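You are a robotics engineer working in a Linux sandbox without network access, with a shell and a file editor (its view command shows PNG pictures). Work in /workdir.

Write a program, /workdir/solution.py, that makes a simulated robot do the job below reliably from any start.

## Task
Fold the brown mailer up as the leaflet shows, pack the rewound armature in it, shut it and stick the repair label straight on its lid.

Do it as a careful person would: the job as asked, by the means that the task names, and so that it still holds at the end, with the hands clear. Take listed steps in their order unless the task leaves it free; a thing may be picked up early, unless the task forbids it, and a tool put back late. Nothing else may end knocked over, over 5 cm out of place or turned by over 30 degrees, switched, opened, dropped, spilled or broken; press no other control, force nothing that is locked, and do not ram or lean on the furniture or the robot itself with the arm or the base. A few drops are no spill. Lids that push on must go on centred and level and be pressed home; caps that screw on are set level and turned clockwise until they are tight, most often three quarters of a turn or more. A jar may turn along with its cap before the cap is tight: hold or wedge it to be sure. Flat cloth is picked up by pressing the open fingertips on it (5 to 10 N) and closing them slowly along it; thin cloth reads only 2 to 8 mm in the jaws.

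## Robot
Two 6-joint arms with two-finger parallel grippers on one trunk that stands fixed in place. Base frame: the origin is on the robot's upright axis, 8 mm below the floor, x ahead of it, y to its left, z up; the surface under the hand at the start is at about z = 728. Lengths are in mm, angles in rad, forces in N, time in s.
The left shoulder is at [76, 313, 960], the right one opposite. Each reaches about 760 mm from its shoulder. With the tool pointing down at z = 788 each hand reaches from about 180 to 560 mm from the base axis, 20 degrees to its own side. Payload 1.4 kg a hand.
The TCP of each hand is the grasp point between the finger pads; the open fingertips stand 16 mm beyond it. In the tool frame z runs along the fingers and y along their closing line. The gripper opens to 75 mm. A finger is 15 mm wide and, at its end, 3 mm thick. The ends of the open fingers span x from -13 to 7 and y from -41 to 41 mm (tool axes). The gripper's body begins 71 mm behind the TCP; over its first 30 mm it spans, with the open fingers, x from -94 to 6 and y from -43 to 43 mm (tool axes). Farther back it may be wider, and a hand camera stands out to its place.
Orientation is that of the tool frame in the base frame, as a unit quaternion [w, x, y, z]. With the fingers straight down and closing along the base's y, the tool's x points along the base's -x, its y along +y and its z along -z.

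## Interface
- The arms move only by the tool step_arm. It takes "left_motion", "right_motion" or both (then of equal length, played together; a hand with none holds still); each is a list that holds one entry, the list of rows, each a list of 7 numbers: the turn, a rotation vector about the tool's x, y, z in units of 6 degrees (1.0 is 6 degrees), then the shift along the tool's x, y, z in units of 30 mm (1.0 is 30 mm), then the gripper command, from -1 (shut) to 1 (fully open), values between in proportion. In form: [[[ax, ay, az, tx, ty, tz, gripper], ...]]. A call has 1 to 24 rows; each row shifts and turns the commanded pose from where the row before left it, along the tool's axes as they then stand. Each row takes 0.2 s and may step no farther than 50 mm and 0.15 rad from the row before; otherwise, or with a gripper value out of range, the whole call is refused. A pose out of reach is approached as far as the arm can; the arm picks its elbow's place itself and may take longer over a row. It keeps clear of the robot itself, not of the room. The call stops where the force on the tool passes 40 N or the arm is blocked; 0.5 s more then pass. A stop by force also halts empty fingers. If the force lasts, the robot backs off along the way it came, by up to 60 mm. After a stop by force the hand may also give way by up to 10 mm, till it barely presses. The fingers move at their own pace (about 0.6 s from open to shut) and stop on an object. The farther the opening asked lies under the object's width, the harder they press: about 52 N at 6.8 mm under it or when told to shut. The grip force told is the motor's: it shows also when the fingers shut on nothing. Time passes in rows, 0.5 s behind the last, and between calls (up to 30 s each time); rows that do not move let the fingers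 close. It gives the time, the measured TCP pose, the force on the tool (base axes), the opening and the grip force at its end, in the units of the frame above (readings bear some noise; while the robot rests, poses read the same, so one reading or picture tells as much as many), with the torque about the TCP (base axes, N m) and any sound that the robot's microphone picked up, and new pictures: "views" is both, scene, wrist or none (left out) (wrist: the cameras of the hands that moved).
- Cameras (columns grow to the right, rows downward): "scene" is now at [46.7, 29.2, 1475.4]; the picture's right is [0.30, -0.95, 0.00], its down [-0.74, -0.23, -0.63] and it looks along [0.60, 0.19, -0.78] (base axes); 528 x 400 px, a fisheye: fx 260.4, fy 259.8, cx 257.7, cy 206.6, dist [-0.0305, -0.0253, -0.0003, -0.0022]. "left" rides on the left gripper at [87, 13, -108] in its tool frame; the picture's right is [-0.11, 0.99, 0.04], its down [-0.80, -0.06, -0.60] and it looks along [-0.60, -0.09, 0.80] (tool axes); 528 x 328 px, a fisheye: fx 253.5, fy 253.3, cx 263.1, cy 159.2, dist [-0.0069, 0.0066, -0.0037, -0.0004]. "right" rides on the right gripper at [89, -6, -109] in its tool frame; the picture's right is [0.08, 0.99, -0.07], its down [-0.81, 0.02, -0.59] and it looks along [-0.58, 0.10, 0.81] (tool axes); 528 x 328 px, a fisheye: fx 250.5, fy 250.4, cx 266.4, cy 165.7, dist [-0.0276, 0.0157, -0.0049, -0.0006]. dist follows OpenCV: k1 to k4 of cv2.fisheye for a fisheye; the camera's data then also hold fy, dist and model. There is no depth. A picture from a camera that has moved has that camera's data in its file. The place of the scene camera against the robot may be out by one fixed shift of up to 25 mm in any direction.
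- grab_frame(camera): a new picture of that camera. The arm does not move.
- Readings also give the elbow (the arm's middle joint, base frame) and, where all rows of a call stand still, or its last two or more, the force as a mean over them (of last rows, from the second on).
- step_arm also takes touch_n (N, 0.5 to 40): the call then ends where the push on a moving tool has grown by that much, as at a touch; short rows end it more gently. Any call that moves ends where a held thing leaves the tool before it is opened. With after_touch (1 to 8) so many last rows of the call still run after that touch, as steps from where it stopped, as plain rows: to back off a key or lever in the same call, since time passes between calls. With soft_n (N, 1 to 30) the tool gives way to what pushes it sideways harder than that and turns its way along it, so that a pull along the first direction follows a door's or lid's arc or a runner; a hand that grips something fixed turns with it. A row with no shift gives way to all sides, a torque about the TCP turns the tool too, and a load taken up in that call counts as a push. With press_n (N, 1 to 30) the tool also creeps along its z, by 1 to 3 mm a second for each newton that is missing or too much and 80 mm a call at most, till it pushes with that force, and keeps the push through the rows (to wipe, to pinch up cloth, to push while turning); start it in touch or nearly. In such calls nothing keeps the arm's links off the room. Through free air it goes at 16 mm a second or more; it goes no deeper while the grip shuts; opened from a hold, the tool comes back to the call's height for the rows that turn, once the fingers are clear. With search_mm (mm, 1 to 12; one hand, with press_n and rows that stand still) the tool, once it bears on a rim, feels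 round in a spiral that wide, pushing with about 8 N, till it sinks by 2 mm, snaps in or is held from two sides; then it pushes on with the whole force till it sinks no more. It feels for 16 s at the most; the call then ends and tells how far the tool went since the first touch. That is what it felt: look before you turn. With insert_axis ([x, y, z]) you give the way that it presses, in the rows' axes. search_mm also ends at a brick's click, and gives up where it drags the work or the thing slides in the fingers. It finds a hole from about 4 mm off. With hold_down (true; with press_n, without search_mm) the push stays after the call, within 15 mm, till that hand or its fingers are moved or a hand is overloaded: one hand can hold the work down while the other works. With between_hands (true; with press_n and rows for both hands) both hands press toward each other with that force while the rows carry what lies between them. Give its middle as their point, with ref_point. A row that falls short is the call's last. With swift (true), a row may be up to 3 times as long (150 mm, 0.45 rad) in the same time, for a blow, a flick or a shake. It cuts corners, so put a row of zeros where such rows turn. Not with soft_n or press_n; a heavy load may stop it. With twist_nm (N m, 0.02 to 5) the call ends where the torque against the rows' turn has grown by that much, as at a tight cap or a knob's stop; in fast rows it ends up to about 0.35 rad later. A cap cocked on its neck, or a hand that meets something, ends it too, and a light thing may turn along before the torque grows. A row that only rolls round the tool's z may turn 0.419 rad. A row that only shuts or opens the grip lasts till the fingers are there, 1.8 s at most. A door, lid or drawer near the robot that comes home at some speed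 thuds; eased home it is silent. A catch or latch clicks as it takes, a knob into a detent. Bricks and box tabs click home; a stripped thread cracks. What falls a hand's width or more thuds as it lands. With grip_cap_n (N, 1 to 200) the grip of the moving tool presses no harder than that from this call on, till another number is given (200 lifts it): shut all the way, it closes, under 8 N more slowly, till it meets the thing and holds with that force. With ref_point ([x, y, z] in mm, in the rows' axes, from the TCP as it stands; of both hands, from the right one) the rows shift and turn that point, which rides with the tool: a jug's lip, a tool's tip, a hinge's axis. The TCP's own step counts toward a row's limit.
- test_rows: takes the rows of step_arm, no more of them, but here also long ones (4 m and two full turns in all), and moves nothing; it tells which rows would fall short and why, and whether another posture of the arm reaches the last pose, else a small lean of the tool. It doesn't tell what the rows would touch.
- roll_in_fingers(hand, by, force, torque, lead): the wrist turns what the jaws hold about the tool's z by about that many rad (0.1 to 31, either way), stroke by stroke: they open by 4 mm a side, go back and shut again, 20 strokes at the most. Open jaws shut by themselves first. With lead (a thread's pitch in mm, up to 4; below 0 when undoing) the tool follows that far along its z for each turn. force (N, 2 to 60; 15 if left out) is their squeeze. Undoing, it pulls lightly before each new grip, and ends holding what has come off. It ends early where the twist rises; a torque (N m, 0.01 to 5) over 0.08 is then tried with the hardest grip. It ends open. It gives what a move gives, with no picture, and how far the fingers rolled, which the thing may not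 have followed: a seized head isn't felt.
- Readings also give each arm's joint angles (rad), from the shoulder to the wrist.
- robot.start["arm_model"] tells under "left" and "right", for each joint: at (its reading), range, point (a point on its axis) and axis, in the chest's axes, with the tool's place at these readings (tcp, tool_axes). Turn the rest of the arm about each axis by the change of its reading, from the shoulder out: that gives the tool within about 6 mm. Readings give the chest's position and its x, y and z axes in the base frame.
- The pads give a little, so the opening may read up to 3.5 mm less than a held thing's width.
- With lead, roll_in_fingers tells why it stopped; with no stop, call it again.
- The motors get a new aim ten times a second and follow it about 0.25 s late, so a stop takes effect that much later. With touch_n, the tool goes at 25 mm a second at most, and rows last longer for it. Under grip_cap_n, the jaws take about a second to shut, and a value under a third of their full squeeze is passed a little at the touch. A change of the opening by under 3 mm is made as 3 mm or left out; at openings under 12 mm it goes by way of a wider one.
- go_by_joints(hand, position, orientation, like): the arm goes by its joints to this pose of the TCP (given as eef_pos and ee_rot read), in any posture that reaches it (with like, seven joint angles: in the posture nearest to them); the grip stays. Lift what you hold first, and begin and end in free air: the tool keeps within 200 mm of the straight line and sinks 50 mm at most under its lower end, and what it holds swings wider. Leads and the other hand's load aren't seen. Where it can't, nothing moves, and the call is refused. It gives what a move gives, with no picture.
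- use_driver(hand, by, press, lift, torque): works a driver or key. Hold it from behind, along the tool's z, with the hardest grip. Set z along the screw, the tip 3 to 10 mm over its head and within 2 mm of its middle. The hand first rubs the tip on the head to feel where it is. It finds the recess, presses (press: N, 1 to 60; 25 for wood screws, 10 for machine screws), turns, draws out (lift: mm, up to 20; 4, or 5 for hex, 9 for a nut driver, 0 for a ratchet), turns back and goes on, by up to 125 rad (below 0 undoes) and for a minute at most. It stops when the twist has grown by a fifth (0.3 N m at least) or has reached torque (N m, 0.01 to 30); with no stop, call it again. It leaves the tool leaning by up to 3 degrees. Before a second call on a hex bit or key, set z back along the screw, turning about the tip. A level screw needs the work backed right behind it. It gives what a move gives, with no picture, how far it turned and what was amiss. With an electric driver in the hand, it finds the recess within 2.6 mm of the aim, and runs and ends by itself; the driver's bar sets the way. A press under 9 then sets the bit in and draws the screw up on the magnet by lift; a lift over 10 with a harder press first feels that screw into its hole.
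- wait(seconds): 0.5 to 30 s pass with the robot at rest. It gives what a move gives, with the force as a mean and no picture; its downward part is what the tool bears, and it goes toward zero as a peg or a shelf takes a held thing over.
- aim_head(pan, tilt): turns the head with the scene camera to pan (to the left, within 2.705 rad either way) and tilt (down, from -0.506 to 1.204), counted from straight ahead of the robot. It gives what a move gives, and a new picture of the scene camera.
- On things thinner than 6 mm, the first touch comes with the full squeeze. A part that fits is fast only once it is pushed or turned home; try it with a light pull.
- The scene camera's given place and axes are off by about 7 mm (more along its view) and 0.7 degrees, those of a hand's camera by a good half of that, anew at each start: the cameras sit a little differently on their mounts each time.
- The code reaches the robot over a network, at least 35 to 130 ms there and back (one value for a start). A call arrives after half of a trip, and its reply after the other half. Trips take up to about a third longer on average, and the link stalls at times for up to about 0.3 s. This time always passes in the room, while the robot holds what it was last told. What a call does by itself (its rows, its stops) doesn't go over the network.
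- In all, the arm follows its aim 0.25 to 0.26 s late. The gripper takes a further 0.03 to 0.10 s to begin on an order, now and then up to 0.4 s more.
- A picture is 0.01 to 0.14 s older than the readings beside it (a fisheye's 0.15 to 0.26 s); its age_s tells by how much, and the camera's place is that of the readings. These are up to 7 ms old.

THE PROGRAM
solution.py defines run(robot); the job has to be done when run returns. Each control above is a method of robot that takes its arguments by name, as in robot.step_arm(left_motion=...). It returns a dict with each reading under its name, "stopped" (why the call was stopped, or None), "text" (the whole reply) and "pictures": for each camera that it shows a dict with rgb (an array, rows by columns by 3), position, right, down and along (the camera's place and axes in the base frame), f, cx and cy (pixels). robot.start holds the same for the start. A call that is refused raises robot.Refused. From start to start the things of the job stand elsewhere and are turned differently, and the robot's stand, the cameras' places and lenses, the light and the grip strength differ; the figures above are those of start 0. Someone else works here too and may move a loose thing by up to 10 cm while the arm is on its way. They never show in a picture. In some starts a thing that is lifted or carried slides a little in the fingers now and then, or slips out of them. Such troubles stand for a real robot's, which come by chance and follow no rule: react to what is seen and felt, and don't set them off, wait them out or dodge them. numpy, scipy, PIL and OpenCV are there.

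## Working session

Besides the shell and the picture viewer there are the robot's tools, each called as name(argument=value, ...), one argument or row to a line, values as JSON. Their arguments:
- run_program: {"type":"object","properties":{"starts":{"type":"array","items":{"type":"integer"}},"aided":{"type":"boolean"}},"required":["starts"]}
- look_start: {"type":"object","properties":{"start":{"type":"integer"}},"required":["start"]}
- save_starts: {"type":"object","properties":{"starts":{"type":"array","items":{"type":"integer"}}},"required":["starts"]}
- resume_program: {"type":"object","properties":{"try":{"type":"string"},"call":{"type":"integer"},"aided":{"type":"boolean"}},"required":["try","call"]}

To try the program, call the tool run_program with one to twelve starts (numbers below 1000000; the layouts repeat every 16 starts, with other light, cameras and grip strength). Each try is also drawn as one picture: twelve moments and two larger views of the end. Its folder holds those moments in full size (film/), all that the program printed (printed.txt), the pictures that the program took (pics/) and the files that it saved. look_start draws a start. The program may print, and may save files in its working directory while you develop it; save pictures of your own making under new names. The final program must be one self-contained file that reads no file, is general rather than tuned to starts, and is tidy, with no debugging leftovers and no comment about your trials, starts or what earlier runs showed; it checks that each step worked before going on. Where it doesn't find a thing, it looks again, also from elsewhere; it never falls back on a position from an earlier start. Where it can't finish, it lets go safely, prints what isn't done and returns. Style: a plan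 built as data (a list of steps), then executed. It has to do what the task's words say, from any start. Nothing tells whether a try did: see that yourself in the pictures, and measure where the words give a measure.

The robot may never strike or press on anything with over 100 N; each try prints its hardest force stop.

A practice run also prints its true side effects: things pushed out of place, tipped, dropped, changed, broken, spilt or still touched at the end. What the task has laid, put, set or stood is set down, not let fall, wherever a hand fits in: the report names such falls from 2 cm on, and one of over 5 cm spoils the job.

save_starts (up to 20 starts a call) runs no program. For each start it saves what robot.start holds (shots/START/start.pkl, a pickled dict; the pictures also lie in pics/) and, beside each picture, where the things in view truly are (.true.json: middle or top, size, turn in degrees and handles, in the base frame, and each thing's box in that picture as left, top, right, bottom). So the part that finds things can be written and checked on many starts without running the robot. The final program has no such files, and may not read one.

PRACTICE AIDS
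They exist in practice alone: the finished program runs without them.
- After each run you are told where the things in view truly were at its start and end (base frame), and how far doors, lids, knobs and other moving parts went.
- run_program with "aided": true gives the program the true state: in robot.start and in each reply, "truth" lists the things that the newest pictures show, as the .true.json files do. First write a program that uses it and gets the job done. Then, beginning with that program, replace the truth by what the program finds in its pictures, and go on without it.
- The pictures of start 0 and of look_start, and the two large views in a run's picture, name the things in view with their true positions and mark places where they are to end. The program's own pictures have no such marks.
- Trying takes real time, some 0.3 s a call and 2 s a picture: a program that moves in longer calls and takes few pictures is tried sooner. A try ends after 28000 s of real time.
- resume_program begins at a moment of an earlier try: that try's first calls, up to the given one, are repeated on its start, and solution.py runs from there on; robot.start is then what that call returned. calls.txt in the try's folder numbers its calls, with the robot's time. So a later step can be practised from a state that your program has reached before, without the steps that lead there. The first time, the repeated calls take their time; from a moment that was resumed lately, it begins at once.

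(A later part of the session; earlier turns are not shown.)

run_program(
  starts=[12,13,14,32,33,35],
  aided=true,
)

```text
start 12: the program ran to its end; ended at 932 s after 664 calls; force stops 1, the hardest at 40 N; side effects: none; picture: runs/108_start12/film.png
truly, at the start (base frame, mm): brown mailer middle [457.0, 77.0, 725.0], turned 133.0 degrees; rewound armature middle [487.0, 368.0, 742.0], turned -130.0 degrees; brown mailer inside top [454.0, 75.0, 727.0], turned 133.0 degrees; repair label middle [509.0, -291.0, 799.0], turned -107.0 degrees; label feeder middle [556.0, -306.0, 761.0], turned -107.0 degrees; brown mailer right inner wall middle [326.0, 219.0, 725.0], turned to -0.0 degrees (shut 90.0, open 0.0); brown mailer right wall top middle [348.0, 196.0, 725.0], turned to -0.0 degrees (shut 90.0, open 0.0); brown mailer right front ear middle [433.0, 212.0, 725.0], turned to -0.0 degrees (shut 90.0, open 0.0); salvaged wire skein middle [644.0, 682.0, 732.0], turned -90.0 degrees; brown mailer right outer wall middle [370.0, 172.0, 725.0], turned to -0.0 degrees (shut 90.0, open 0.0)
truly, at the end (base frame, mm): brown mailer middle [401.0, 76.0, 725.0], turned -87.0 degrees; repair label middle [404.0, 53.0, 784.0], turned -88.0 degrees; brown mailer left wall top middle [397.0, 171.0, 785.0], turned to 86.1 degrees (shut 90.0, open 0.0); brown mailer left outer wall middle [396.0, 174.0, 755.0], turned to 89.5 degrees (shut 90.0, open 0.0); brown mailer left inner wall middle [397.0, 167.0, 756.0], turned to 93.2 degrees (shut 90.0, open 0.0); brown mailer left lid wing middle [399.0, 162.0, 761.0], turned to 92.4 degrees (shut 90.0, open 0.0); label feeder middle [555.0, -307.0, 761.0], turned -107.0 degrees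; brown mailer lid middle [401.0, 76.0, 782.0], turned to 91.5 degrees (shut 90.0, open 0.0); brown mailer front wall middle [354.0, 74.0, 755.0], turned to 89.1 degrees (shut 90.0, open 0.0); brown mailer back wall middle [447.0, 78.0, 755.0], turned to 91.3 degrees (shut 90.0, open 0.0); brown mailer right wall top middle [405.0, -19.0, 784.0], turned to 93.6 degrees (shut 90.0, open 0.0); brown mailer right outer wall middle [405.0, -23.0, 755.0], turned to 89.5 degrees (shut 90.0, open 0.0); brown mailer right inner wall middle [405.0, -15.0, 755.0], turned to 85.7 degrees (shut 90.0, open 0.0)
truly, parts that move: brown mailer right inner wall turns from 90 (shut) to 0 (open) degrees: -0 at the start, -0 to 109 on the way, 85.7 at the end; brown mailer right wall top turns from 90 (shut) to 0 (open) degrees: -0 at the start, -0 to 96 on the way, 93.6 at the end; brown mailer right front ear turns from 90 (shut) to 0 (open) degrees: -0 at the start, -15.4 to 172 on the way, 89.4 at the end; brown mailer right outer wall turns from 90 (shut) to 0 (open) degrees: -0 at the start, -0 to 90.4 on the way, 89.5 at the end; brown mailer right back ear turns from 90 (shut) to 0 (open) degrees: 0 at the start, -18.6 to 149.4 on the way, 89.4 at the end; brown mailer back wall turns from 90 (shut) to 0 (open) degrees: -0 at the start, -0 to 144.5 on the way, 91.3 at the end; brown mailer front wall turns from 90 (shut) to 0 (open) degrees: 0 at the start, 0 to 143.7 on the way, 89.1 at the end; brown mailer lid turns from 90 (shut) to 0 (open) degrees: -0 at the start, -1 to 91.5 on the way, 91.5 at the end

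start 13: the program ran to its end; ended at 736 s after 459 calls; force stops 1, the hardest at 40 N; side effects: none; picture: runs/108_start13/film.png
truly, at the start (base frame, mm): brown mailer middle [517.0, 95.0, 718.0], turned 148.0 degrees; rewound armature middle [639.0, 310.0, 734.0], turned -92.0 degrees; brown mailer inside top [515.0, 91.0, 719.0], turned 148.0 degrees; repair label middle [467.0, -336.0, 792.0], turned -75.0 degrees; brown mailer tuck flap middle [399.0, -92.0, 718.0], turned to -0.0 degrees (shut 90.0, open 0.0); brown mailer lid middle [437.0, -32.0, 718.0], turned to -0.0 degrees (shut 90.0, open 0.0); brown mailer left lid wing middle [528.0, -90.0, 718.0], turned to 0.0 degrees (shut 90.0, open 0.0); brown mailer right lid wing middle [345.0, 26.0, 718.0], turned to 0.0 degrees (shut 90.0, open 0.0); label feeder middle [515.0, -323.0, 754.0], turned -75.0 degrees; brown mailer back wall middle [476.0, 30.0, 718.0], turned to -0.0 degrees (shut 90.0, open 0.0); brown mailer right inner wall middle [354.0, 198.0, 718.0], turned to -0.0 degrees (shut 90.0, open 0.0); brown mailer right wall top middle [381.0, 181.0, 718.0], turned to -0.0 degrees (shut 90.0, open 0.0); brown mailer right outer wall middle [409.0, 163.0, 718.0], turned to -0.0 degrees (shut 90.0, open 0.0); brown mailer right back ear middle [380.0, 93.0, 718.0], turned to 0.0 degrees (shut 90.0, open 0.0); brown mailer left back ear middle [574.0, -30.0, 718.0], turned to 0.0 degrees (shut 90.0, open 0.0); brown mailer right front ear middle [460.0, 219.0, 718.0], turned to -0.0 degrees (shut 90.0, open 0.0)
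truly, at the end (base frame, mm): brown mailer middle [415.0, -224.0, 718.0], turned 7.0 degrees; rewound armature middle [393.0, 62.0, 734.0], turned -85.0 degrees; brown mailer inside top [415.0, -220.0, 719.0], turned 7.0 degrees; repair label middle [467.0, -336.0, 792.0], turned -75.0 degrees; brown mailer left lid wing middle [304.0, -204.0, 820.0], turned to 0.3 degrees (shut 90.0, open 0.0); brown mailer tuck flap middle [413.0, -209.0, 888.0], turned to -2.0 degrees (shut 90.0, open 0.0); brown mailer left wall top middle [321.0, -236.0, 776.0], turned to 94.1 degrees (shut 90.0, open 0.0); brown mailer left outer wall middle [317.0, -236.0, 747.0], turned to 89.6 degrees (shut 90.0, open 0.0); brown mailer lid middle [411.0, -191.0, 820.0], turned to 14.8 degrees (shut 90.0, open 0.0); brown mailer front wall middle [421.0, -270.0, 747.0], turned to 89.5 degrees (shut 90.0, open 0.0); brown mailer back wall middle [409.0, -178.0, 747.0], turned to 91.1 degrees (shut 90.0, open 0.0); label feeder middle [515.0, -323.0, 754.0], turned -75.0 degrees; brown mailer right wall top middle [510.0, -212.0, 777.0], turned to 93.4 degrees (shut 90.0, open 0.0); brown mailer right lid wing middle [518.0, -178.0, 820.0], turned to -0.2 degrees (shut 90.0, open 0.0); brown mailer right inner wall middle [506.0, -213.0, 748.0], turned to 85.9 degrees (shut 90.0, open 0.0)
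truly, parts that move: brown mailer tuck flap turns from 90 (shut) to 0 (open) degrees: -0 at the start, -15.1 to 1.1 on the way, -2 at the end; brown mailer lid turns from 90 (shut) to 0 (open) degrees: -0 at the start, -1.4 to 29.5 on the way, 14.8 at the end; brown mailer left lid wing turns from 90 (shut) to 0 (open) degrees: 0 at the start, -1.2 to 1.7 on the way, 0.3 at the end; brown mailer right lid wing turns from 90 (shut) to 0 (open) degrees: 0 at the start, -0.2 to 0.8 on the way, -0.2 at the end; brown mailer back wall turns from 90 (shut) to 0 (open) degrees: -0 at the start, -0.4 to 145.3 on the way, 91.1 at the end; brown mailer right inner wall turns from 90 (shut) to 0 (open) degrees: -0 at the start, -0 to 110.7 on the way, 85.9 at the end; brown mailer right wall top turns from 90 (shut) to 0 (open) degrees: -0 at the start, -0 to 97.6 on the way, 93.4 at the end; brown mailer right outer wall turns from 90 (shut) to 0 (open) degrees: -0 at the start, -2.3 to 90.4 on the way, 89.5 at the end

start 14: the program ran to its end; ended at 882 s after 605 calls; force stops 0; side effects: none; picture: runs/108_start14/film.png
truly, at the start (base frame, mm): brown mailer middle [454.0, -110.0, 723.0], turned -113.0 degrees; rewound armature middle [402.0, 292.0, 740.0], turned -100.0 degrees; brown mailer inside top [458.0, -111.0, 725.0], turned -113.0 degrees; repair label middle [488.0, -410.0, 797.0], turned -98.0 degrees; brown mailer right inner wall middle [378.0, -287.0, 723.0], turned to -0.0 degrees (shut 90.0, open 0.0); label feeder middle [537.0, -417.0, 759.0], turned -98.0 degrees; brown mailer right wall top middle [390.0, -257.0, 723.0], turned to -0.0 degrees (shut 90.0, open 0.0); brown mailer right outer wall middle [403.0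, -227.0, 723.0], turned to -0.0 degrees (shut 90.0, open 0.0); brown mailer right front ear middle [340.0, -186.0, 723.0], turned to -0.0 degrees (shut 90.0, open 0.0)
truly, at the end (base frame, mm): repair label middle [402.0, 27.0, 782.0], turned -77.0 degrees; brown mailer left wall top middle [373.0, 140.0, 782.0], turned to 89.0 degrees (shut 90.0, open 0.0); brown mailer left outer wall middle [373.0, 144.0, 753.0], turned to 89.5 degrees (shut 90.0, open 0.0); brown mailer left inner wall middle [374.0, 137.0, 753.0], turned to 90.3 degrees (shut 90.0, open 0.0); brown mailer left lid wing middle [377.0, 132.0, 759.0], turned to 92.4 degrees (shut 90.0, open 0.0); label feeder middle [537.0, -417.0, 759.0], turned -98.0 degrees; brown mailer lid middle [395.0, 48.0, 780.0], turned to 91.5 degrees (shut 90.0, open 0.0); brown mailer right wall top middle [416.0, -45.0, 782.0], turned to 89.0 degrees (shut 90.0, open 0.0); brown mailer back wall middle [440.0, 58.0, 753.0], turned to 91.3 degrees (shut 90.0, open 0.0); brown mailer front wall middle [349.0, 37.0, 752.0], turned to 89.1 degrees (shut 90.0, open 0.0); brown mailer right outer wall middle [417.0, -48.0, 753.0], turned to 89.5 degrees (shut 90.0, open 0.0); brown mailer right inner wall middle [416.0, -41.0, 753.0], turned to 90.3 degrees (shut 90.0, open 0.0)
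truly, parts that move: brown mailer right inner wall turns from 90 (shut) to 0 (open) degrees: -0 at the start, -0 to 110 on the way, 90.3 at the end; brown mailer right wall top turns from 90 (shut) to 0 (open) degrees: -0 at the start, -0 to 95.6 on the way, 89 at the end; brown mailer right outer wall turns from 90 (shut) to 0 (open) degrees: -0 at the start, -0 to 90.4 on the way, 89.5 at the end; brown mailer right front ear turns from 90 (shut) to 0 (open) degrees: -0 at the start, -14.1 to 169.6 on the way, 89.5 at the end; brown mailer right back ear turns from 90 (shut) to 0 (open) degrees: 0 at the start, -22.6 to 148.3 on the way, 89.4 at the end; brown mailer right lid wing turns from 90 (shut) to 0 (open) degrees: 0 at the start, -1.2 to 172 on the way, 91.2 at the end; brown mailer front wall turns from 90 (shut) to 0 (open) degrees: 0 at the start, 0 to 143.2 on the way, 89.1 at the end; brown mailer back wall turns from 90 (shut) to 0 (open) degrees: -0 at the start, -0 to 145.9 on the way, 91.3 at the end

start 32: the program ran to its end; ended at 1032 s after 742 calls; force stops 0; side effects: none; picture: runs/108_start32/film.png
truly, at the start (base frame, mm): brown mailer middle [391.0, 82.0, 729.0], turned 83.0 degrees; rewound armature middle [510.0, 301.0, 746.0], turned -170.0 degrees; brown mailer inside top [387.0, 83.0, 731.0], turned 83.0 degrees; repair label middle [393.0, -305.0, 803.0], turned -73.0 degrees; brown mailer left inner wall middle [366.0, -109.0, 729.0], turned to -0.0 degrees (shut 90.0, open 0.0); brown mailer left wall top middle [370.0, -77.0, 729.0], turned to -0.0 degrees (shut 90.0, open 0.0); brown mailer left outer wall middle [374.0, -44.0, 729.0], turned to -0.0 degrees (shut 90.0, open 0.0); brown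 mailer left back ear middle [302.0, -22.0, 729.0], turned to 0.0 degrees (shut 90.0, open 0.0); brown mailer left lid wing middle [228.0, -6.0, 729.0], turned to 0.0 degrees (shut 90.0, open 0.0); brown mailer left front ear middle [450.0, -41.0, 729.0], turned to -0.0 degrees (shut 90.0, open 0.0); brown mailer back wall middle [315.0, 92.0, 729.0], turned to -0.0 degrees (shut 90.0, open 0.0); label feeder middle [441.0, -290.0, 765.0], turned -73.0 degrees; brown mailer lid middle [241.0, 102.0, 729.0], turned to -0.0 degrees (shut 90.0, open 0.0); brown mailer front wall middle [466.0, 73.0, 729.0], turned to -0.0 degrees (shut 90.0, open 0.0); brown mailer tuck flap middle [171.0, 111.0, 729.0], turned to -0.0 degrees (shut 90.0, open 0.0); brown mailer right inner wall middle [415.0, 274.0, 729.0], turned to -0.0 degrees (shut 90.0, open 0.0)
truly, at the end (base frame, mm): repair label middle [412.0, 87.0, 788.0], turned -60.0 degrees; brown mailer left wall top middle [350.0, 188.0, 789.0], turned to 87.2 degrees (shut 90.0, open 0.0); label feeder middle [438.0, -293.0, 765.0], turned -72.0 degrees; brown mailer left back ear middle [372.0, 201.0, 757.0], turned to 89.4 degrees (shut 90.0, open 0.0); brown mailer left outer wall middle [348.0, 191.0, 759.0], turned to 89.5 degrees (shut 90.0, open 0.0); brown mailer left lid wing middle [355.0, 182.0, 765.0], turned to 91.0 degrees (shut 90.0, open 0.0); brown mailer left inner wall middle [351.0, 185.0, 760.0], turned to 92.1 degrees (shut 90.0, open 0.0); brown mailer lid middle [398.0, 106.0, 786.0], turned to 91.5 degrees (shut 90.0, open 0.0); brown mailer back wall middle [438.0, 130.0, 759.0], turned to 91.3 degrees (shut 90.0, open 0.0); brown mailer front wall middle [358.0, 82.0, 759.0], turned to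 89.1 degrees (shut 90.0, open 0.0); brown mailer right wall top middle [447.0, 24.0, 788.0], turned to 93.7 degrees (shut 90.0, open 0.0); brown mailer right inner wall middle [445.0, 28.0, 759.0], turned to 85.6 degrees (shut 90.0, open 0.0); brown mailer right outer wall middle [448.0, 21.0, 759.0], turned to 89.6 degrees (shut 90.0, open 0.0); winding wire reel middle [641.0, -589.0, 765.0], turned -173.0 degrees
truly, parts that move: brown mailer left inner wall turns from 90 (shut) to 0 (open) degrees: -0 at the start, -1.4 to 111.2 on the way, 92.1 at the end; brown mailer left wall top turns from 90 (shut) to 0 (open) degrees: -0 at the start, -1.5 to 98.7 on the way, 87.2 at the end; brown mailer left outer wall turns from 90 (shut) to 0 (open) degrees: -0 at the start, -0 to 90.4 on the way, 89.5 at the end; brown mailer left back ear turns from 90 (shut) to 0 (open) degrees: 0 at the start, -22.1 to 142 on the way, 89.4 at the end; brown mailer left lid wing turns from 90 (shut) to 0 (open) degrees: 0 at the start, -2 to 172 on the way, 91 at the end; brown mailer left front ear turns from 90 (shut) to 0 (open) degrees: -0 at the start, -16.6 to 168.2 on the way, 89.5 at the end; brown mailer back wall turns from 90 (shut) to 0 (open) degrees: -0 at the start, -0 to 145.8 on the way, 91.3 at the end; brown mailer lid turns from 90 (shut) to 0 (open) degrees: -0 at the start, -1.9 to 91.5 on the way, 91.5 at the end

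start 33: the program ran to its end; ended at 973 s after 691 calls; force stops 0; side effects: none; picture: runs/108_start33/film.png
truly, at the start (base frame, mm): brown mailer middle [443.0, 69.0, 726.0], turned -62.0 degrees; rewound armature middle [551.0, 354.0, 742.0], turned 0.0 degrees; brown mailer inside top [447.0, 71.0, 727.0], turned -62.0 degrees; repair label middle [325.0, -393.0, 800.0], turned -102.0 degrees; label feeder middle [374.0, -403.0, 762.0], turned -102.0 degrees; brown mailer left inner wall middle [352.0, 239.0, 726.0], turned to -0.0 degrees (shut 90.0, open 0.0); brown mailer left wall top middle [367.0, 211.0, 726.0], turned to -0.0 degrees (shut 90.0, open 0.0); brown mailer left back ear middle [454.0, 206.0, 726.0], turned to 0.0 degrees (shut 90.0, open 0.0); brown mailer left outer wall middle [382.0, 182.0, 726.0], turned to -0.0 degrees (shut 90.0, open 0.0); brown mailer left lid wing middle [524.0, 236.0, 726.0], turned to 0.0 degrees (shut 90.0, open 0.0)
truly, at the end (base frame, mm): brown mailer middle [406.0, 53.0, 726.0], turned -73.0 degrees; repair label middle [412.0, 29.0, 784.0], turned -73.0 degrees; label feeder middle [374.0, -403.0, 762.0], turned -102.0 degrees; brown mailer left wall top middle [378.0, 144.0, 784.0], turned to 93.9 degrees (shut 90.0, open 0.0); brown mailer left outer wall middle [377.0, 147.0, 755.0], turned to 89.6 degrees (shut 90.0, open 0.0); brown mailer left back ear middle [402.0, 151.0, 753.0], turned to 89.4 degrees (shut 90.0, open 0.0); brown mailer left inner wall middle [379.0, 140.0, 755.0], turned to 85.4 degrees (shut 90.0, open 0.0); brown mailer left lid wing middle [382.0, 135.0, 761.0], turned to 92.8 degrees (shut 90.0, open 0.0); brown mailer lid middle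 [406.0, 53.0, 782.0], turned to 91.5 degrees (shut 90.0, open 0.0); brown mailer back wall middle [450.0, 66.0, 755.0], turned to 91.3 degrees (shut 90.0, open 0.0); brown mailer front wall middle [361.0, 39.0, 755.0], turned to 89.1 degrees (shut 90.0, open 0.0); brown mailer right wall top middle [434.0, -38.0, 784.0], turned to 94.0 degrees (shut 90.0, open 0.0); brown mailer right outer wall middle [435.0, -41.0, 755.0], turned to 89.6 degrees (shut 90.0, open 0.0); brown mailer right inner wall middle [433.0, -35.0, 755.0], turned to 85.3 degrees (shut 90.0, open 0.0); brown mailer right lid wing middle [433.0, -29.0, 761.0], turned to 91.4 degrees (shut 90.0, open 0.0)
truly, parts that move: brown mailer left inner wall turns from 90 (shut) to 0 (open) degrees: -0 at the start, -1.5 to 109.2 on the way, 85.4 at the end; brown mailer left wall top turns from 90 (shut) to 0 (open) degrees: -0 at the start, -1.5 to 98.8 on the way, 93.9 at the end; brown mailer left back ear turns from 90 (shut) to 0 (open) degrees: 0 at the start, -20.1 to 150.6 on the way, 89.4 at the end; brown mailer left outer wall turns from 90 (shut) to 0 (open) degrees: -0 at the start, -0.4 to 90.4 on the way, 89.6 at the end; brown mailer left lid wing turns from 90 (shut) to 0 (open) degrees: 0 at the start, -2 to 172 on the way, 92.8 at the end; brown mailer left front ear turns from 90 (shut) to 0 (open) degrees: -0 at the start, -15.4 to 172 on the way, 89.4 at the end; brown mailer front wall turns from 90 (shut) to 0 (open) degrees: 0 at the start, 0 to 143.7 on the way, 89.1 at the end; brown mailer back wall turns from 90 (shut) to 0 (open) degrees: -0 at the start, -0.1 to 145.1 on the way, 91.3 at the end

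start 35: the program ran to its end; ended at 160 s after 106 calls; force stops 0; side effects: none; picture: runs/108_start35/film.png
truly, at the start (base frame, mm): brown mailer middle [380.0, 21.0, 729.0], turned 110.0 degrees; rewound armature middle [446.0, 264.0, 746.0], turned 77.0 degrees; brown mailer inside top [377.0, 19.0, 731.0], turned 110.0 degrees; repair label middle [336.0, -315.0, 803.0], turned -94.0 degrees; brown mailer left back ear middle [351.0, -113.0, 729.0], turned to 0.0 degrees (shut 90.0, open 0.0); brown mailer left lid wing middle [277.0, -133.0, 729.0], turned to 0.0 degrees (shut 90.0, open 0.0); brown mailer back wall middle [309.0, -6.0, 729.0], turned to -0.0 degrees (shut 90.0, open 0.0); brown mailer lid middle [239.0, -31.0, 729.0], turned to -0.0 degrees (shut 90.0, open 0.0); brown mailer left outer wall middle [425.0, -99.0, 729.0], turned to -0.0 degrees (shut 90.0, open 0.0); brown mailer left wall top middle [436.0, -130.0, 729.0], turned to -0.0 degrees (shut 90.0, open 0.0); brown mailer left inner wall middle [447.0, -160.0, 729.0], turned to -0.0 degrees (shut 90.0, open 0.0); brown mailer tuck flap middle [173.0, -56.0, 729.0], turned to -0.0 degrees (shut 90.0, open 0.0); brown mailer left front ear middle [490.0, -61.0, 729.0], turned to -0.0 degrees (shut 90.0, open 0.0); label feeder middle [386.0, -318.0, 765.0], turned -94.0 degrees; brown mailer front wall middle [452.0, 47.0, 729.0], turned to 0.0 degrees (shut 90.0, open 0.0); brown mailer right lid wing middle [202.0, 70.0, 729.0], turned to 0.0 degrees (shut 90.0, open 0.0)
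truly, at the end (base frame, mm): brown mailer middle [380.0, 21.0, 729.0], turned 110.0 degrees; rewound armature middle [446.0, 264.0, 746.0], turned 77.0 degrees; brown mailer inside top [377.0, 19.0, 731.0], turned 110.0 degrees; repair label middle [336.0, -315.0, 803.0], turned -94.0 degrees; label feeder middle [386.0, -318.0, 765.0], turned -94.0 degrees; brown mailer right inner wall middle [314.0, 202.0, 729.0], turned to -0.0 degrees (shut 90.0, open 0.0); brown mailer right wall top middle [325.0, 172.0, 729.0], turned to -0.0 degrees (shut 90.0, open 0.0); brown mailer right outer wall middle [336.0, 141.0, 729.0], turned to -0.0 degrees (shut 90.0, open 0.0); brown mailer right front ear middle [410.0, 154.0, 729.0], turned to -0.0 degrees (shut 90.0, open 0.0); brown mailer left lid wing middle [277.0, -133.0, 729.0], turned to 0.0 degrees (shut 90.0, open 0.0); brown mailer left inner wall middle [447.0, -160.0, 729.0], turned to -0.0 degrees (shut 90.0, open 0.0); brown mailer left back ear middle [351.0, -113.0, 729.0], turned to 0.0 degrees (shut 90.0, open 0.0); brown mailer right back ear middle [271.0, 103.0, 729.0], turned to 0.0 degrees (shut 90.0, open 0.0); brown mailer left wall top middle [436.0, -130.0, 729.0], turned to -0.0 degrees (shut 90.0, open 0.0); brown mailer left outer wall middle [425.0, -99.0, 729.0], turned to -0.0 degrees (shut 90.0, open 0.0); brown mailer right lid wing middle [202.0, 70.0, 729.0], turned to 0.0 degrees (shut 90.0, open 0.0)
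truly, parts that move: brown mailer left back ear turns from 90 (shut) to 0 (open) degrees: 0 at the start, 0 to 0 on the way, 0 at the end; brown mailer left lid wing turns from 90 (shut) to 0 (open) degrees: 0 at the start, 0 to 0 on the way, 0 at the end; brown mailer back wall turns from 90 (shut) to 0 (open) degrees: -0 at the start, -0 to -0 on the way, -0 at the end; brown mailer lid turns from 90 (shut) to 0 (open) degrees: -0 at the start, -0 to -0 on the way, -0 at the end; brown mailer left outer wall turns from 90 (shut) to 0 (open) degrees: -0 at the start, -0 to -0 on the way, -0 at the end; brown mailer left wall top turns from 90 (shut) to 0 (open) degrees: -0 at the start, -0 to -0 on the way, -0 at the end; brown mailer left inner wall turns from 90 (shut) to 0 (open) degrees: -0 at the start, -0 to -0 on the way, -0 at the end; brown mailer tuck flap turns from 90 (shut) to 0 (open) degrees: -0 at the start, -0 to -0 on the way, -0 at the end
```

```bash
cd /workdir && ./sum.sh
```

```text
== 108_start12 last 664:19 slides 7 FB 85/85 85/71 ears 102/86/102/88 draws 2 86/94 wings 92/91/42 lid 92/88 ARM [3.1 11.5 21.5 LAB [1.2 -3. -0.5] -0.3   NEAR roll_side:r4 STOP (right hand): the force on the too40, 'slide_blank')] 
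== 108_start13 last 459:13 slides 8 FB 86/86 86/71 ears 102/88/100/87 draws 2 94/94 wings - lid - ARM [-114.1 197.1 -1.5  NEAR roll_side:r3 STOP (right hand): the force on the too40, 'slide_blank')]  STOP left w 10 (row 10: the arm would m9, 'slide_mailer')]  STOP left w 10 (row 10: the arm would m9, 'slide_mailer')] 
     look | STOPPED left w 10 (row 10: the arm would meet the other arm; short by 3.0 mm and 0.0 rad) [(1379, 'make_ready'), (1339, 'slide_mailer')] | fold the lid's left wing: an arm was stopped on its way
     look | STOPPED left w 10 (row 10: the arm would meet the other arm; short by 4.0 mm and 0.0 rad) [(1379, 'make_ready'), (1339, 'slide_mailer')] | fold the lid's left wing: it found no way there; nothing moved
== 108_start14 last 605:19 slides 3 FB 85/86 85/73 ears 98/88/101/88 draws 3 90/89 wings 93/91/38 lid 92/88 ARM [1.7 6.6 21.5 LAB [0.4 -1.7 -0.5] -0.3  
== 108_start32 last 742:19 slides 4 FB 85/86 86/69 ears 100/84/100/92 draws 6 87/94 wings 91/92/44 lid 92/88 ARM [0.8 7.7 21.5 LAB [1.1 -3.2 -0.5] -0.7  {'label feeder': (673, 4)} STOP (left hand): the held thing left t492, 'latch_side')] 
     look err 2,-0,1 |  .tilt tilt 3 B=82 |  .scooped err -5,-1,1 B=91 Ri=9 Ro=25 Rt=10 |  .rolled err -3,7,6 tilt 3 lid=4 Rbe=89 Rfe=90 Ri=64 Ro=89 Rt=97 |  .open err -3,8,6 tilt 4 Lo=3 |  .drawn err -3,8,6 tilt 4 |  .open err -6,7,6 tilt 3 |  .drawn err -6,7,6 tilt 3 |  .open err -7,7,6 tilt 3 |  .drawn err -6,8,6 tilt 3 |  .open err -8,9,6 tilt 3 |  .drawn err -7,10,6 tilt 2 |  .top97 err 6,-17,5 tilt 7 B=87 Ri=67 Rt=95 |  .top93 err 3,-14,5 tilt 6 Lo=6 | False |  look err -2,0,1 Lo=1 lid=-1 Ri=39(90) Ro=50 Rt=58(90) | roll the right side wall over its ears: the side wall did not lock
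== 108_start33 last 691:19 slides 2 FB 85/86 86/71 ears 102/89/101/90 draws 6 95/94 wings 93/92/39 lid 92/88 ARM [1.8 8.6 20.5 LAB [-3.2 -4.6 -1.5] -0.5   STOP (right hand): the held thing left 490, 'latch_side')] 
     look |  .tilt err 1,-2,-0 tilt 3 B=82 |  .scooped B=91 Ri=9 Ro=28 Rt=10 |  .rolled err 0,9,6 tilt 3 Rfe=89 Ri=64 Ro=89 Rt=97 |  .open err -1,9,6 tilt 3 Lo=3 lid=3 |  .drawn err 0,11,7 tilt 3 |  .open err -2,9,6 tilt 2 |  .drawn err -2,10,6 tilt 2 |  .open err -2,10,6 tilt 3 |  .drawn err -2,11,7 tilt 2 |  .open err -3,10,6 tilt 2 |  .drawn err -3,11,7 |  .top95 err -4,4,2 Ri=46 Ro=48 Rt=73 |  .top89 err -4,4,2 | False |  look B=80 Ri=38(90) Rt=57(90) | roll the right side wall over its ears: the side wall did not lock
== 108_start35 last 106:2 slides 0 FB - - ears - draws 0 - wings - lid - 
    search [0.74, 0.92, 0.97] | places [332. 75. 721.2] [385. 100. 721.2] | aside [370. 460. 721.2] 0.0 64.0 | armature [452. 260. 721.2] 75.0 0.12 | search [0.92] | armature [448. 260. 721.2] 75.0 0.12 | search [0.91] | armature [448. 260. 721.2] 75.0 0.13 | search [0.91] | armature [448. 260. 721.2] 75.0 0.12 | search [0.91] | make room: the armature was not found
    search [0.74, 0.91, 0.97] | places [332. 75. 721.2] [385. 100. 721.2] | aside [370. 460. 721.2] 0.0 64.0 | armature [448. 260. 721.2] 80.0 0.13 | search [0.92] | armature [452. 260. 721.2] 75.0 0.12 | search [0.91] | armature [448. 260. 721.2] 80.0 0.12 | search [0.91] | armature [448. 264. 721.2] 75.0 0.11 | search [0.92] | make room: the armature was not found
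    search [0.73, 0.92, 0.97] | places [332. 75. 721.2] [385. 100. 721.2] | aside [370. 460. 721.2] 0.0 64.0 | armature [448. 264. 721.2] 75.0 0.12 | search [0.92] | armature [448. 264. 721.2] 75.0 0.13 | search [0.91] | armature [448. 260. 721.2] 80.0 0.11 | search [0.91] | armature [448. 260. 721.2] 75.0 0.11 | search [0.92] | make room: the armature was not found
```

```bash
cd /workdir && sed -n 3,5p runs/108_start13/out.txt | cut -c1-900; sed -n '12,$p' runs/108_start13/out.txt | cut -c1-1500; cat src/k_pack.py src/f_things.py
```

```text
search [0.88, 0.95, 0.96] | places [352. -35. 718.1] [395. 80. 718.1] | #28 2:clear_way (517, 95, 148) | 
532 92 147 | 390 30 141 | 392 17 114 | STOPPED row 1 (right hand): the force on the tool passed its limit at 40 N (the re [(1152, 'turn_sideways'), (1140, 'slide_blank')] | 396 -13 49 | 389 -20 34 | 389 -25 24 | 357 -23 -3 | 365 -32 -20 | 348 -36 -15 | #104 3:turn_sideways (336, -36, -16) Lbe=9 | 
calib 23 1.1 | #156 4:learn_exactly frame [-12.3 -0.4 -0.5] (336, -36, -16) | 
 look |  .tilt tilt 6 |  .scooped err 2,0,-0 Li=8 Lo=28 Lt=9 |  .rolled err 2,0,-0 Lfe=93 Li=58 Lo=90 Lt=98 |  .open Lfe=89 Li=104 Lt=76 |  .drawn F=89 Li=98 Lt=82 |  .top93 B=90 Li=85 Lt=94 | True |  look | #402 11:roll_side (387, 73, -85) | 
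 look |  look | packed [-1. -1. -1.] | armature [652. 312. 717.] -90.0 0.81 | nudged [24.1 -0.8 23. ] | down [-1. 5.1 22.1] |  look err -8,2,7 tilt 12 lid=13 | packed [-0. -1. 0.] | ARM [-114.1 197.1 -1.5] -57.0 23 | #435 12:pack (431, -164, -21) err -8,2,7 tilt 12 | 
 look | STOPPED left w 10 (row 10: the arm would meet the other arm; short by 3.0 mm and 0.0 rad) [(1379, 'make_ready'), (1339, 'slide_mailer')] | fold the lid's left wing: an arm was stopped on its way
 look | STOPPED left w 10 (row 10: the arm would meet the other arm; short by 4.0 mm and 0.0 rad) [(1379, 'make_ready'), (1339, 'slide_mailer')] | fold the lid's left wing: it found no way there; nothing moved
UNR stand_by:1367r(43, 41, '346') UNR slide_mailer:1338r(43, 41, '346') UNR slide_mailer:1339l(18, 1, '3') #459 13:x (415, -224, 7) err -1,-29,20 | 
cpu 78.7 | 
# ---------------------------------------------------------------- the armature

DEPTH = 7.0                                          # of the fingertips below the axis of the held armature
PLAY = 12.5                                          # between its ends and the side walls
PACKED_LOOK = Look(CARD + CORE, -0.3, [(colourless, 1.0, [oblong(-16, 16, 8)], [])])
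ARMATURE_PARTS = [np.array([(x, radius * cos(angle), CORE + radius * sin(angle)) for x in ends
                            for angle in range(0, 360, 30)])
                  for *ends, radius in [(-77, 77, 4), (-57, 66, 6.5), (-41, 37, 14), (-30, 25, 17.5), (37, 61, 11)]]


def fit_armature(views, guess):
    """The pose of the lying armature that explains the views best; it may lie either way round."""
    close_ups = [CloseUp(view, guess(CORE * Z), not_bench) for view in views]

    def score(x):
        pose = flat_pose(x[0], x[1], guess.p[2], x[2])
        return sum(view.weight * view.outline_score([pose(part) for part in ARMATURE_PARTS]) for view in close_ups)

    starts = [vec(*guess.p[:2], guess.yaw + flip) for flip in (0, 180)]
    x, y, yaw = max((climb(score, start, start - 10, start + 10, vec(2, 2, 2)) for start in starts), key=score)
    return flat_pose(x, y, guess.p[2], yaw)


def armature_grip(arm, armature):
    """The pose of the fingertips around the core of the lying armature."""
    core, axis = armature(CORE * Z), armature.R[:, 0]
    lean = reaching(arm, core, hand(bearing(core - arm.points[0]) - 10 * arm.side))
    closing = unit(np.cross(lean[:, 2], axis * np.sign(axis @ lean[:, 0])))
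    return Pose(core, np.c_[np.cross(closing, lean[:, 2]), closing, lean[:, 2]]) * Pose(DEPTH * Z)


def find_armature(job):
    """Find the armature from close by; gives the arm that then hovers near it."""
    for _ in range(4):
        arm = job.left if job.armature.p[1] > 0 else job.right
        job.travel({arm: Aim(armature_grip(arm, job.armature) * Pose((-5, 0, -135)), gap=75)})
        view = job.view(arm)
        pose, score = spot(view, ARMATURE_LOOK, job.level, cells_near(job.armature.p, 160))
        note("armature", pose.p, pose.yaw, f"{score:.2f}")  # DEV
        if score > 0.5:
            expected, job.armature = job.armature, fit_armature([view], pose)
            if norm(job.armature.p - expected.p) < 25:
                return arm
        else:
            job.armature = job.search(ARMATURE_LOOK)[1]
    raise Trouble("the armature was not found")


def pick_armature(job):
    arm = find_armature(job)
    grip = armature_grip(arm, job.armature)
    job.move({arm: [Aim(grip * Pose(-70 * Z), gap=64), Aim(grip * Pose(-35 * Z))]})
    job.settle(arm, within=1.5)
    job.move({arm: Aim(grip)}, 80)
    job.grip(arm, 200)
    require(holds_armature(arm), "the armature was missed")
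    return arm, grip


def holds_armature(arm):
    return 24 < arm.gap < 44


def set_armature_aside(job, place):
    arm, grip = pick_armature(job)
    held = grip.inverse()(job.armature(CORE * Z))
    axis = grip.R.T @ job.armature.R[:, 0]

    def carrying(point, yaw):
        """The hand keeps its slant along the armature, and leans only about the armature's axis."""
        turned = turn(Z, yaw - job.armature.yaw) @ grip.R
        wanted = reaching(arm, point, hand(0))[:, 2]
        axes = max((turn(turned @ axis, roll) @ turned for roll in range(-60, 61, 3)), key=lambda R: R[:, 2] @ wanted)
        return Pose(point + CORE * Z, axes) * Pose(-held)

    end = max((carrying(place.p, place.yaw + flip) for flip in (0, 180)),
              key=lambda pose: -pose.R[:, 0] @ (place.p - arm.points[0]))
    way = [grip.toward(end, share) for share in np.linspace(0, 1, 5)]
    job.move({arm: [Aim(Pose(20 * Z) * pose, 4 * Z) for pose in way]}, 100)
    require(holds_armature(arm), "the armature slipped out")
    job.move({arm: [Aim(Pose(3 * Z) * end, 4 * Z), Aim(end)]}, 50)
    job.move({arm: [Aim(end, gap=60), Aim(end * Pose(-70 * Z))]}, 80)
    job.armature = place
    job.park(arm)


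def is_packed(job):
    """Whether the armature's grey core shows in the open mailer."""
    views = [job.view(arm) for arm in (None, *job.arms)]
    job.fit(views, {"lid": (-15, 15)})
    scores = [spot(view, PACKED_LOOK, job.level, cells_near(job.box.p, 32), [job.box.yaw])[1] for view in views]
    note("packed", np.array(scores))  # DEV
    return max(scores) > PACKED_LOOK.least


def pack(job):
    """Lower the armature into the mailer, clear of the places at both ends where the lid's wings come down."""
    make_ready(job, {})
    if is_packed(job):
        return
    job.park(*job.arms)
    arm, grip = pick_armature(job)
    at, width = End(job, RIGHT).at, arm.gap
    axis = grip.R.T @ job.armature.R[:, 0]
    axes = hand(0 if arm is job.left else 180, math.degrees(math.atan(-axis[2] / axis[0])), 16 * arm.side)

    def holding(x, y, z, weight=4.0, gap=None):
        return at(vec(x, y, z) + DEPTH * axes[:, 2], axes, weight * Z, gap)

    job.move({arm: [Aim(Pose(20 * Z) * grip, 4 * Z), holding(-215 * arm.side, -25, 40)]}, 100)
    require(holds_armature(arm), "the armature slipped out")
    job.move({arm: [holding(-200 * arm.side, -25, 100), holding(0, -20, 100), holding(0, 2, 88)]}, 100)
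    job.settle(arm, within=1.2)
    job.move({arm: [holding(0, 6, 30), holding(PLAY + 12, 6, 30)]}, 60)
    reached = job.box.inverse()(arm.pose(-DEPTH * Z))
    note("nudged", reached)  # DEV
    job.box = job.box * Pose((reached[0] - PLAY) * X)            # the shaft has pushed it along
    job.move({arm: holding(0, 6, 30)}, 60)
    job.settle(arm, within=1.2, tries=2)
    job.move({arm: [holding(0, 6, 23), holding(0, 6, 20, 0)]}, 60)
    note("down", job.box.inverse()(arm.pose(-DEPTH * Z)))  # DEV
    job.move({arm: holding(0, 6, 21, 0, width + 8)}, 60)
    job.move({arm: [holding(0, -4, 60, 0), holding(0, -25, 110, 0), holding(-190 * arm.side, -40, 150, 0)]})
    stand_by(job)
    require(is_packed(job), "the armature is not in the mailer")
    t = job.robot.truth["rewound armature"]; note("ARM", true_box(job.robot.truth).inverse()(t["centre"]), t["yaw"] - job.box.yaw, t["tilt"])  # DEV


# ---------------------------------------------------------------- finding the things

CELL = 4.0
GRID = np.dstack(np.meshgrid(np.arange(0, 900, CELL), np.arange(-760, 760, CELL), indexing="ij"))
FEEDER_HEIGHT = 75.0
CORE = 18.0                                          # the armature's greatest radius


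def oblong(x0, x1, half_width):
    return [(x0, half_width), (x1, half_width), (x1, -half_width), (x0, -half_width)]


LABEL = oblong(-33, 33, 35)                          # x leads from the label's foot to its head
FEEDER = oblong(-9, 109, 60)                         # in the label's frame

# How a thing looks from above: its height, the least fit that counts, and patches of
# (stuff, weight, outlines, outlines left out).
Look = namedtuple("Look", "height least patches")
BLANK_LOOK = Look(CARD, 0.25, [(card, 1.0, [panel.outline for panel in PANELS.values()], [])])
ARMATURE_LOOK = Look(CORE, 0.55, [
    (not_bench, 0.1, [oblong(-40, 38, 13), oblong(38, 58, 7)], []),
    (not_bench, -0.4, [oblong(-95, 95, 36)], [oblong(-50, 45, 23), oblong(45, 66, 17), oblong(-80, 80, 11)]),
    (dark_grey, 0.2, [oblong(-24, 20, 10), oblong(43, 56, 5)], []),
    (copper, -0.1, [oblong(-18, 14, 10)], []),
    (copper, 0.2, [oblong(-40, -31, 9), oblong(27, 36, 9)], [])])
LABEL_LOOK = Look(FEEDER_HEIGHT, 0.72, [
    (paper, 0.4, [oblong(-28, 28, 30)], []),
    (slate, 0.4, [oblong(-5, 105, 56)], [oblong(-40, 40, 42)]),
    (not_bench, -0.2, [oblong(0, 130, 100)], [oblong(-40, 115, 80)])])


def top_view(view, image, z):
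    return view.sample(view.project(np.dstack([GRID, np.full(GRID.shape[:2], z)])), image)


def paint(shape, outlines, origin):
    """A mask of the outlines on a grid of cells whose first one lies at origin."""
    mask = np.zeros(shape, np.uint8)
    for outline in outlines:
        cv2.fillPoly(mask, [np.int32(16 * (np.array(outline)[:, :2] - origin)[:, ::-1] / CELL)], 1, shift=4)
    return mask


def cells_near(point, radius):
    return np.linalg.norm(GRID - point[:2], axis=2) < radius


def spot(view, look, level, region, yaws=range(-180, 180, 5)):
    """The pose within a region of cells at which a thing best fits the view, and how well, from -1 to 1."""
    height, _, patches = look
    half = int(max(norm(corner) for patch in patches for outline in patch[2] for corner in outline) / CELL) + 1
    seen = np.ones(view.rgb.shape[:2], np.float32)
    for corners in view.links + view.fingers:
        cv2.fillConvexPoly(seen, cv2.convexHull(np.int32(view.project(corners))), 0)
    maps = {stuff: np.pad(top_view(view, seen * stuff(view), level + height), half) for stuff, *_ in patches}
    found = []
    for yaw in yaws:
        scores = np.where(region, 0.0, -2.0)
        for stuff, weight, *outlines in patches:
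            inside, left_out = (paint([2 * half + 1] * 2, [outline @ turn(Z, -yaw)[:2, :2] for outline in part],
                                      -half * CELL) for part in outlines)
            mask = np.float32(inside > left_out)
            scores = scores + cv2.matchTemplate(maps[stuff], mask, cv2.TM_CCORR) * weight / mask.sum()
        cell = np.unravel_index(scores.argmax(), scores.shape)
        found.append((flat_pose(*GRID[cell], level, yaw), scores[cell]))
    return max(found, key=lambda item: item[1])


def depth_within(region):
    """For each cell how far inside the region it lies; less than 0 outside."""
    return CELL * (ndimage.distance_transform_edt(region) - ndimage.distance_transform_edt(~region))


class Bench:
    """Where the bench is, and how far each place on it is from the things that are not to be touched."""

    def __init__(self, view, box, armature, label):
        self.level = box.p[2]
        green = ndimage.binary_opening(top_view(view, not_bench(view), self.level) < -0.3, iterations=2)
        loose = self.cover([box(corners[::2]) for corners in CORNERS] + [laid(armature, oblong(-80, 80, 25))])
        free = ndimage.binary_closing(green | ndimage.binary_dilation(loose, iterations=5), iterations=4)
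        parts = ndimage.label(free)[0]
        top = self.cover([cv2.convexHull(np.float32(GRID[green & (parts == np.median(parts[loose]))]))[:, 0]])
        self.support = depth_within(top)
        standing = ndimage.binary_opening(top & ~free, iterations=5)
        standing |= self.cover([laid(label, FEEDER), laid(label, LABEL)])
        self.clearance = depth_within(~standing)

    def room_for(self, poses):
        """How far a hand at these poses keeps from the things that stand on the bench."""
        points = np.vstack([pose(HAND_HULL) for pose in poses])
        low = points[:, 2] < self.level + FEEDER_HEIGHT + 20
        return self.least(self.clearance, points[low]) if low.any() else np.inf

    @staticmethod
    def cover(outlines):
        return paint(GRID.shape[:2], outlines, GRID[0, 0]) > 0

    @staticmethod
    def least(field, points):
        cells = (np.atleast_2d(points)[:, :2] - GRID[0, 0]) / CELL
        return ndimage.map_coordinates(field, cells.T, order=1, mode="nearest").min()


def laid(pose, outline):
    return pose([(x, y, 0) for x, y in outline])
```

```bash
cd /workdir && cat src/d_vision.py; cat dev/show.py dev/geo.py
```

```text
# ---------------------------------------------------------------- pictures

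class View:
    """A picture, and the pose (right, down, along) of the camera that took it."""

    def __init__(self, picture):
        self.rgb = np.ascontiguousarray(picture["rgb"])
        self.smooth = cv2.GaussianBlur(self.rgb.astype(np.float32), (0, 0), 0.6)
        self.focus, self.middle = vec(picture["f"], picture["fy"]), vec(picture["cx"], picture["cy"])
        self.lens = np.r_[np.asarray(picture["dist"])[::-1], 1.0]
        u, _, v = np.linalg.svd(np.c_[picture["right"], picture["down"], picture["along"]])
        self.pose = self.told = Pose(picture["position"], u @ v)
        self.fingers, self.links = [], []                          # the corners of what of the robot is in view

    def project(self, points, pose=None):
        pose = pose or self.pose
        local = (np.asarray(points, float) - pose.p) @ pose.R
        across = np.hypot(local[..., 0], local[..., 1]) + 1e-9
        angle = np.arctan2(across, local[..., 2])
        radius = angle * np.polyval(self.lens, np.minimum(angle, 1.3) ** 2)
        return self.middle + self.focus * local[..., :2] * (radius / across)[..., None]

    def rays(self, pixels):
        flat = (np.asarray(pixels, float) - self.middle) / self.focus
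        angle = radius = np.linalg.norm(flat, axis=-1, keepdims=True) + 1e-9
        for _ in range(12):
            angle = radius / np.polyval(self.lens, np.minimum(angle, 1.3) ** 2)
        return np.concatenate([flat * np.sin(angle) / radius, np.cos(angle)], axis=-1) @ self.pose.R.T

    def on_level(self, pixels, z):
        rays = self.rays(pixels)
        return self.pose.p + rays * (z - self.pose.p[2]) / rays[..., 2:]

    def sample(self, pixels, image=None):
        pixels = np.asarray(pixels, np.float32)
        return cv2.remap(self.smooth if image is None else image, pixels[..., 0], pixels[..., 1], cv2.INTER_LINEAR)

    @cached_property
    def tints(self):
        """For each pixel how much warmer (red over blue) and redder (red over green) it is than the robot's grey,
        which shows at the foot of every picture, and how much lighter than the green bench."""
        red, green, blue = np.moveaxis(np.log(self.smooth + 4), 2, 0)
        grey = np.s_[-30:, red.shape[1] // 2 - 50:red.shape[1] // 2 + 50]
        warm, red = (tint - np.median(tint[grey]) for tint in (red - blue, red - green))
        return warm, red, green - np.median(green[greenest(red)])


def greenest(red):
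    return red <= max(-0.15, np.percentile(red, 2))


# Evidence of a stuff in a view: 1 where it shows, -1 where it does not.

def all_of(*tests):
    return np.float32(np.clip(np.minimum.reduce(tests), -1, 1))


def card(view):
    """About 0 on the dark hands, which may hide the card."""
    warm, red, light = view.tints
    brown = all_of((warm - 0.22) / 0.08, (red + 0.06) / 0.08)
    return np.where((red > -0.13) & (light < -0.45) & (brown < 0), 0.1 * brown, brown)


def not_bench(view):
    return all_of((view.tints[1] + 0.12) / 0.08)


def copper(view):
    warm, red, _ = view.tints
    return all_of((warm - 0.35) / 0.25, (red - 0.1) / 0.2)


def colourless(view):
    warm, red, _ = view.tints
    return all_of((0.55 - red / np.median(red[greenest(red)])) / 0.25, (0.27 - warm) / 0.08)


def paper(view):
    return all_of((view.tints[2] + 0.05) / 0.2, colourless(view))


def slate(view):
    return all_of((-0.1 - view.tints[2]) / 0.12, colourless(view))


def dark_grey(view):
    _, red, light = view.tints
    return all_of((-0.3 - light) / 0.15, (red + 0.2) / 0.08)


def peak_of(scores):
    """For each row the place of its highest score, between the columns, and whether that is a true peak."""
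    best = scores.argmax(axis=1)
    rows, k = np.arange(len(best)), np.clip(best, 1, scores.shape[1] - 2)
    before, at, after = scores[rows, k - 1], scores[rows, k], scores[rows, k + 1]
    return k + np.clip((before - after) / (2 * (before - 2 * at + after) - 1e-9), -0.5, 0.5), k == best


def across_edges(view, pose, points, normals, along):
    """The pixels of edge points and the unit directions in the picture that lead outward across the edge."""
    pixels = view.project(points, pose)
    tangents = view.project(points + along, pose) - pixels
    across = np.c_[-tangents[:, 1], tangents[:, 0]] / (np.linalg.norm(tangents, axis=1, keepdims=True) + 1e-9)
    outward = ((view.project(points + normals, pose) - pixels) * across).sum(axis=1)
    return pixels, across * np.sign(outward)[:, None]


# A camera's pose in the mailer's frame, the weights of a twist away from it, and the share of the outline found.
Sighting = namedtuple("Sighting", "pose weights found")


def sight_blank(view, box, doubt=(0.1, 0.1, 0.1, 30, 30, 30)):
    """Fit the camera's pose to the outline of the flat blank, which is expected at box."""
    pose = guess = box.inverse() * view.pose
    _, red, light = view.tints
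    layers = np.dstack([card(view), not_bench(view), np.float32(np.expm1(red + 0.05) * np.exp(light))])
    for reach in (20, 12, 7, 4, 3):
        # An edge that faces the camera shows down to the bench; any other ends at the card's top.
        facing = ((pose.p - BLANK_POINTS) * BLANK_NORMALS).sum(axis=1) > 0
        points = BLANK_POINTS + np.where(facing, -CARD / 2, CARD / 2)[:, None] * Z
        pixels, across = across_edges(view, pose, points, BLANK_NORMALS, np.cross(BLANK_NORMALS, Z))
        steps = np.arange(-reach - 3, reach + 3.01, 0.5)
        profiles = view.sample(pixels[:, None] + steps[None, :, None] * across[:, None], layers)
        brown, other, tint = np.moveaxis(profiles, 2, 0)
        card_to_bench = (brown[:, :-12] > 0.2) & (other[:, 12:] < -0.2)
        scores = np.where(card_to_bench, tint[:, 4:-8] - tint[:, 8:-4], 0)
        place, good = peak_of(scores)
        good &= scores.max(axis=1) > 0.06
        edges = (pixels + (steps[6] + 0.5 * place)[:, None] * across)[good]

        def misses(twist):
            moved = pose.nudged(twist)
            return np.r_[((view.project(points[good], moved) - edges) * across[good]).sum(axis=1),
                         guess.twist_to(moved) / doubt]

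        fit = least_squares(misses, np.zeros(6), loss="cauchy", f_scale=max(0.5, reach / 5),
                            x_scale=(0.01, 0.01, 0.01, 2, 2, 2))
        pose = pose.nudged(fit.x)
    spread = 0.3 * np.linalg.pinv(fit.jac.T @ fit.jac) + np.diag(vec(0.0015, 0.0015, 0.0015, 0.4, 0.4, 0.4) ** 2)
    return Sighting(pose, np.linalg.cholesky(np.linalg.inv(spread)).T, np.sum(abs(fit.fun[:-6]) < 1) / len(points))


# One look at the blank by a hand's camera: the joint readings, the camera's told place on the hand, what it saw.
Shot = namedtuple("Shot", "arm q mount sighting")


def mounted(tip, mount, error):
    return tip * mount.nudged(error)


def fit_errors(arms, shots, box):
    """The blank's pose and the arms' errors that explain the shots, and the misfit that is left."""
    spreads = np.concatenate(list(ERROR_TERMS.values()))
    cuts = np.cumsum([len(spread) for spread in ERROR_TERMS.values()])[:-1]
    postures = [shot.arm.posture(shot.q) for shot in shots]

    def unpack(x):
        errors = {arm: dict(zip(ERROR_TERMS, np.split(part * spreads, cuts)))
                  for arm, part in zip(arms, np.split(x[4:], len(arms)))}
        return flat_pose(*(np.r_[box.p, box.yaw] + x[:4] * (20, 20, 10, 3))), errors

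    def misses(x):
        place, errors = unpack(x)
        out = [x]
        for (arm, q, mount, sighting), posture in zip(shots, postures):
            camera = mounted(arm.true_pose(q, errors[arm], posture), mount, errors[arm]["camera"])
            out.append(sighting.weights @ sighting.pose.twist_to(place.inverse() * camera))
        return np.concatenate(out)

    fit = least_squares(misses, np.zeros(4 + len(arms) * len(spreads)), loss="soft_l1", f_scale=2.0, max_nfev=12)
    fit_errors.last = fit, unpack  # DEV
    return *unpack(fit.x), float(np.sqrt(np.mean(fit.fun[len(fit.x):] ** 2)))


# show.py RUN STEP FROM TO : tips in the believed box frame at the end of each call
import sys; sys.path.insert(0,'/workdir/dev')
from core import *
from geo import log
import glob
np.set_printoptions(precision=0,suppress=True,linewidth=200)
L=log(sys.argv[1]); d=sorted(glob.glob(f'/workdir/runs/{sys.argv[1]}*'),key=len)[0]
job,n=load_state(sys.argv[2] if '/' in sys.argv[2] else f'{d}/state{sys.argv[2]}.pkl'); off=int(open(d+'/calls.txt').read().strip().split('\n')[-1].split()[0])-(len(L)-1)
I=lambda v:' '.join(str(int(round(x))) for x in v)
for i in range(int(sys.argv[3]),min(int(sys.argv[4])+1,len(L)+off)):
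    nm,kw,o,tag=L[i-off]
    if nm=='grab_frame':
        cv2.imwrite(f'/workdir/tmp/p{i}.png',o['pictures'][kw['camera']]['rgb'][...,::-1]); print(i,kw['camera'],end='; '); continue
    for a in job.arms:
        if a.name+'_motion' in kw:
            a.read(o); print(i,a.name[0],len(kw[a.name+'_motion'][0]),'p',I(job.box.inverse()(a.pose.p)),'gap',a.gap,'q',I(np.degrees(a.q)),'F',I(o[a.name+'_force']),o.get('heard') or '')
import pickle,json,numpy as np,cv2
def load(s):
    d=pickle.load(open(f'/workdir/shots/{s}/start.pkl','rb'))
    T={}
    for c in ['scene','left','right']:
        for t in json.load(open(f'/workdir/shots/{s}/pics/000_{c}.true.json'))['things']: T[t['name']]=t
    return d,T
def project(p,P):
    P=np.asarray(P,float)-p['position']
    x,y,z=P@p['right'],P@p['down'],P@p['along']
    r=np.hypot(x,y)+1e-9; t=np.arctan2(r,z); k=p['dist']
    td=t*(1+k[0]*t**2+k[1]*t**4+k[2]*t**6+k[3]*t**8)
    return np.stack([p['cx']+p['f']*td*x/r,p['cy']+p['fy']*td*y/r],-1)
def ray(p,uv):
    uv=np.asarray(uv,float); a=(uv[...,0]-p['cx'])/p['f']; b=(uv[...,1]-p['cy'])/p['fy']
    td=np.hypot(a,b)+1e-9; t=td.copy(); k=p['dist']
    for _ in range(12): t=td/(1+k[0]*t**2+k[1]*t**4+k[2]*t**6+k[3]*t**8)
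    s=np.sin(t)/td
    return (a*s)[...,None]*np.array(p['right'])+(b*s)[...,None]*np.array(p['down'])+np.cos(t)[...,None]*np.array(p['along'])
def onz(p,uv,z):
    d=ray(p,uv); return p['position']+d*((z-p['position'][2])/d[...,2:3])
import glob
def log(run):
    f=open(sorted(glob.glob(f'/workdir/runs/{run}*/log.pkl'),key=len)[0],'rb'); out=[]
    while True:
        try: out.append(pickle.load(f))
        except Exception: return out
```

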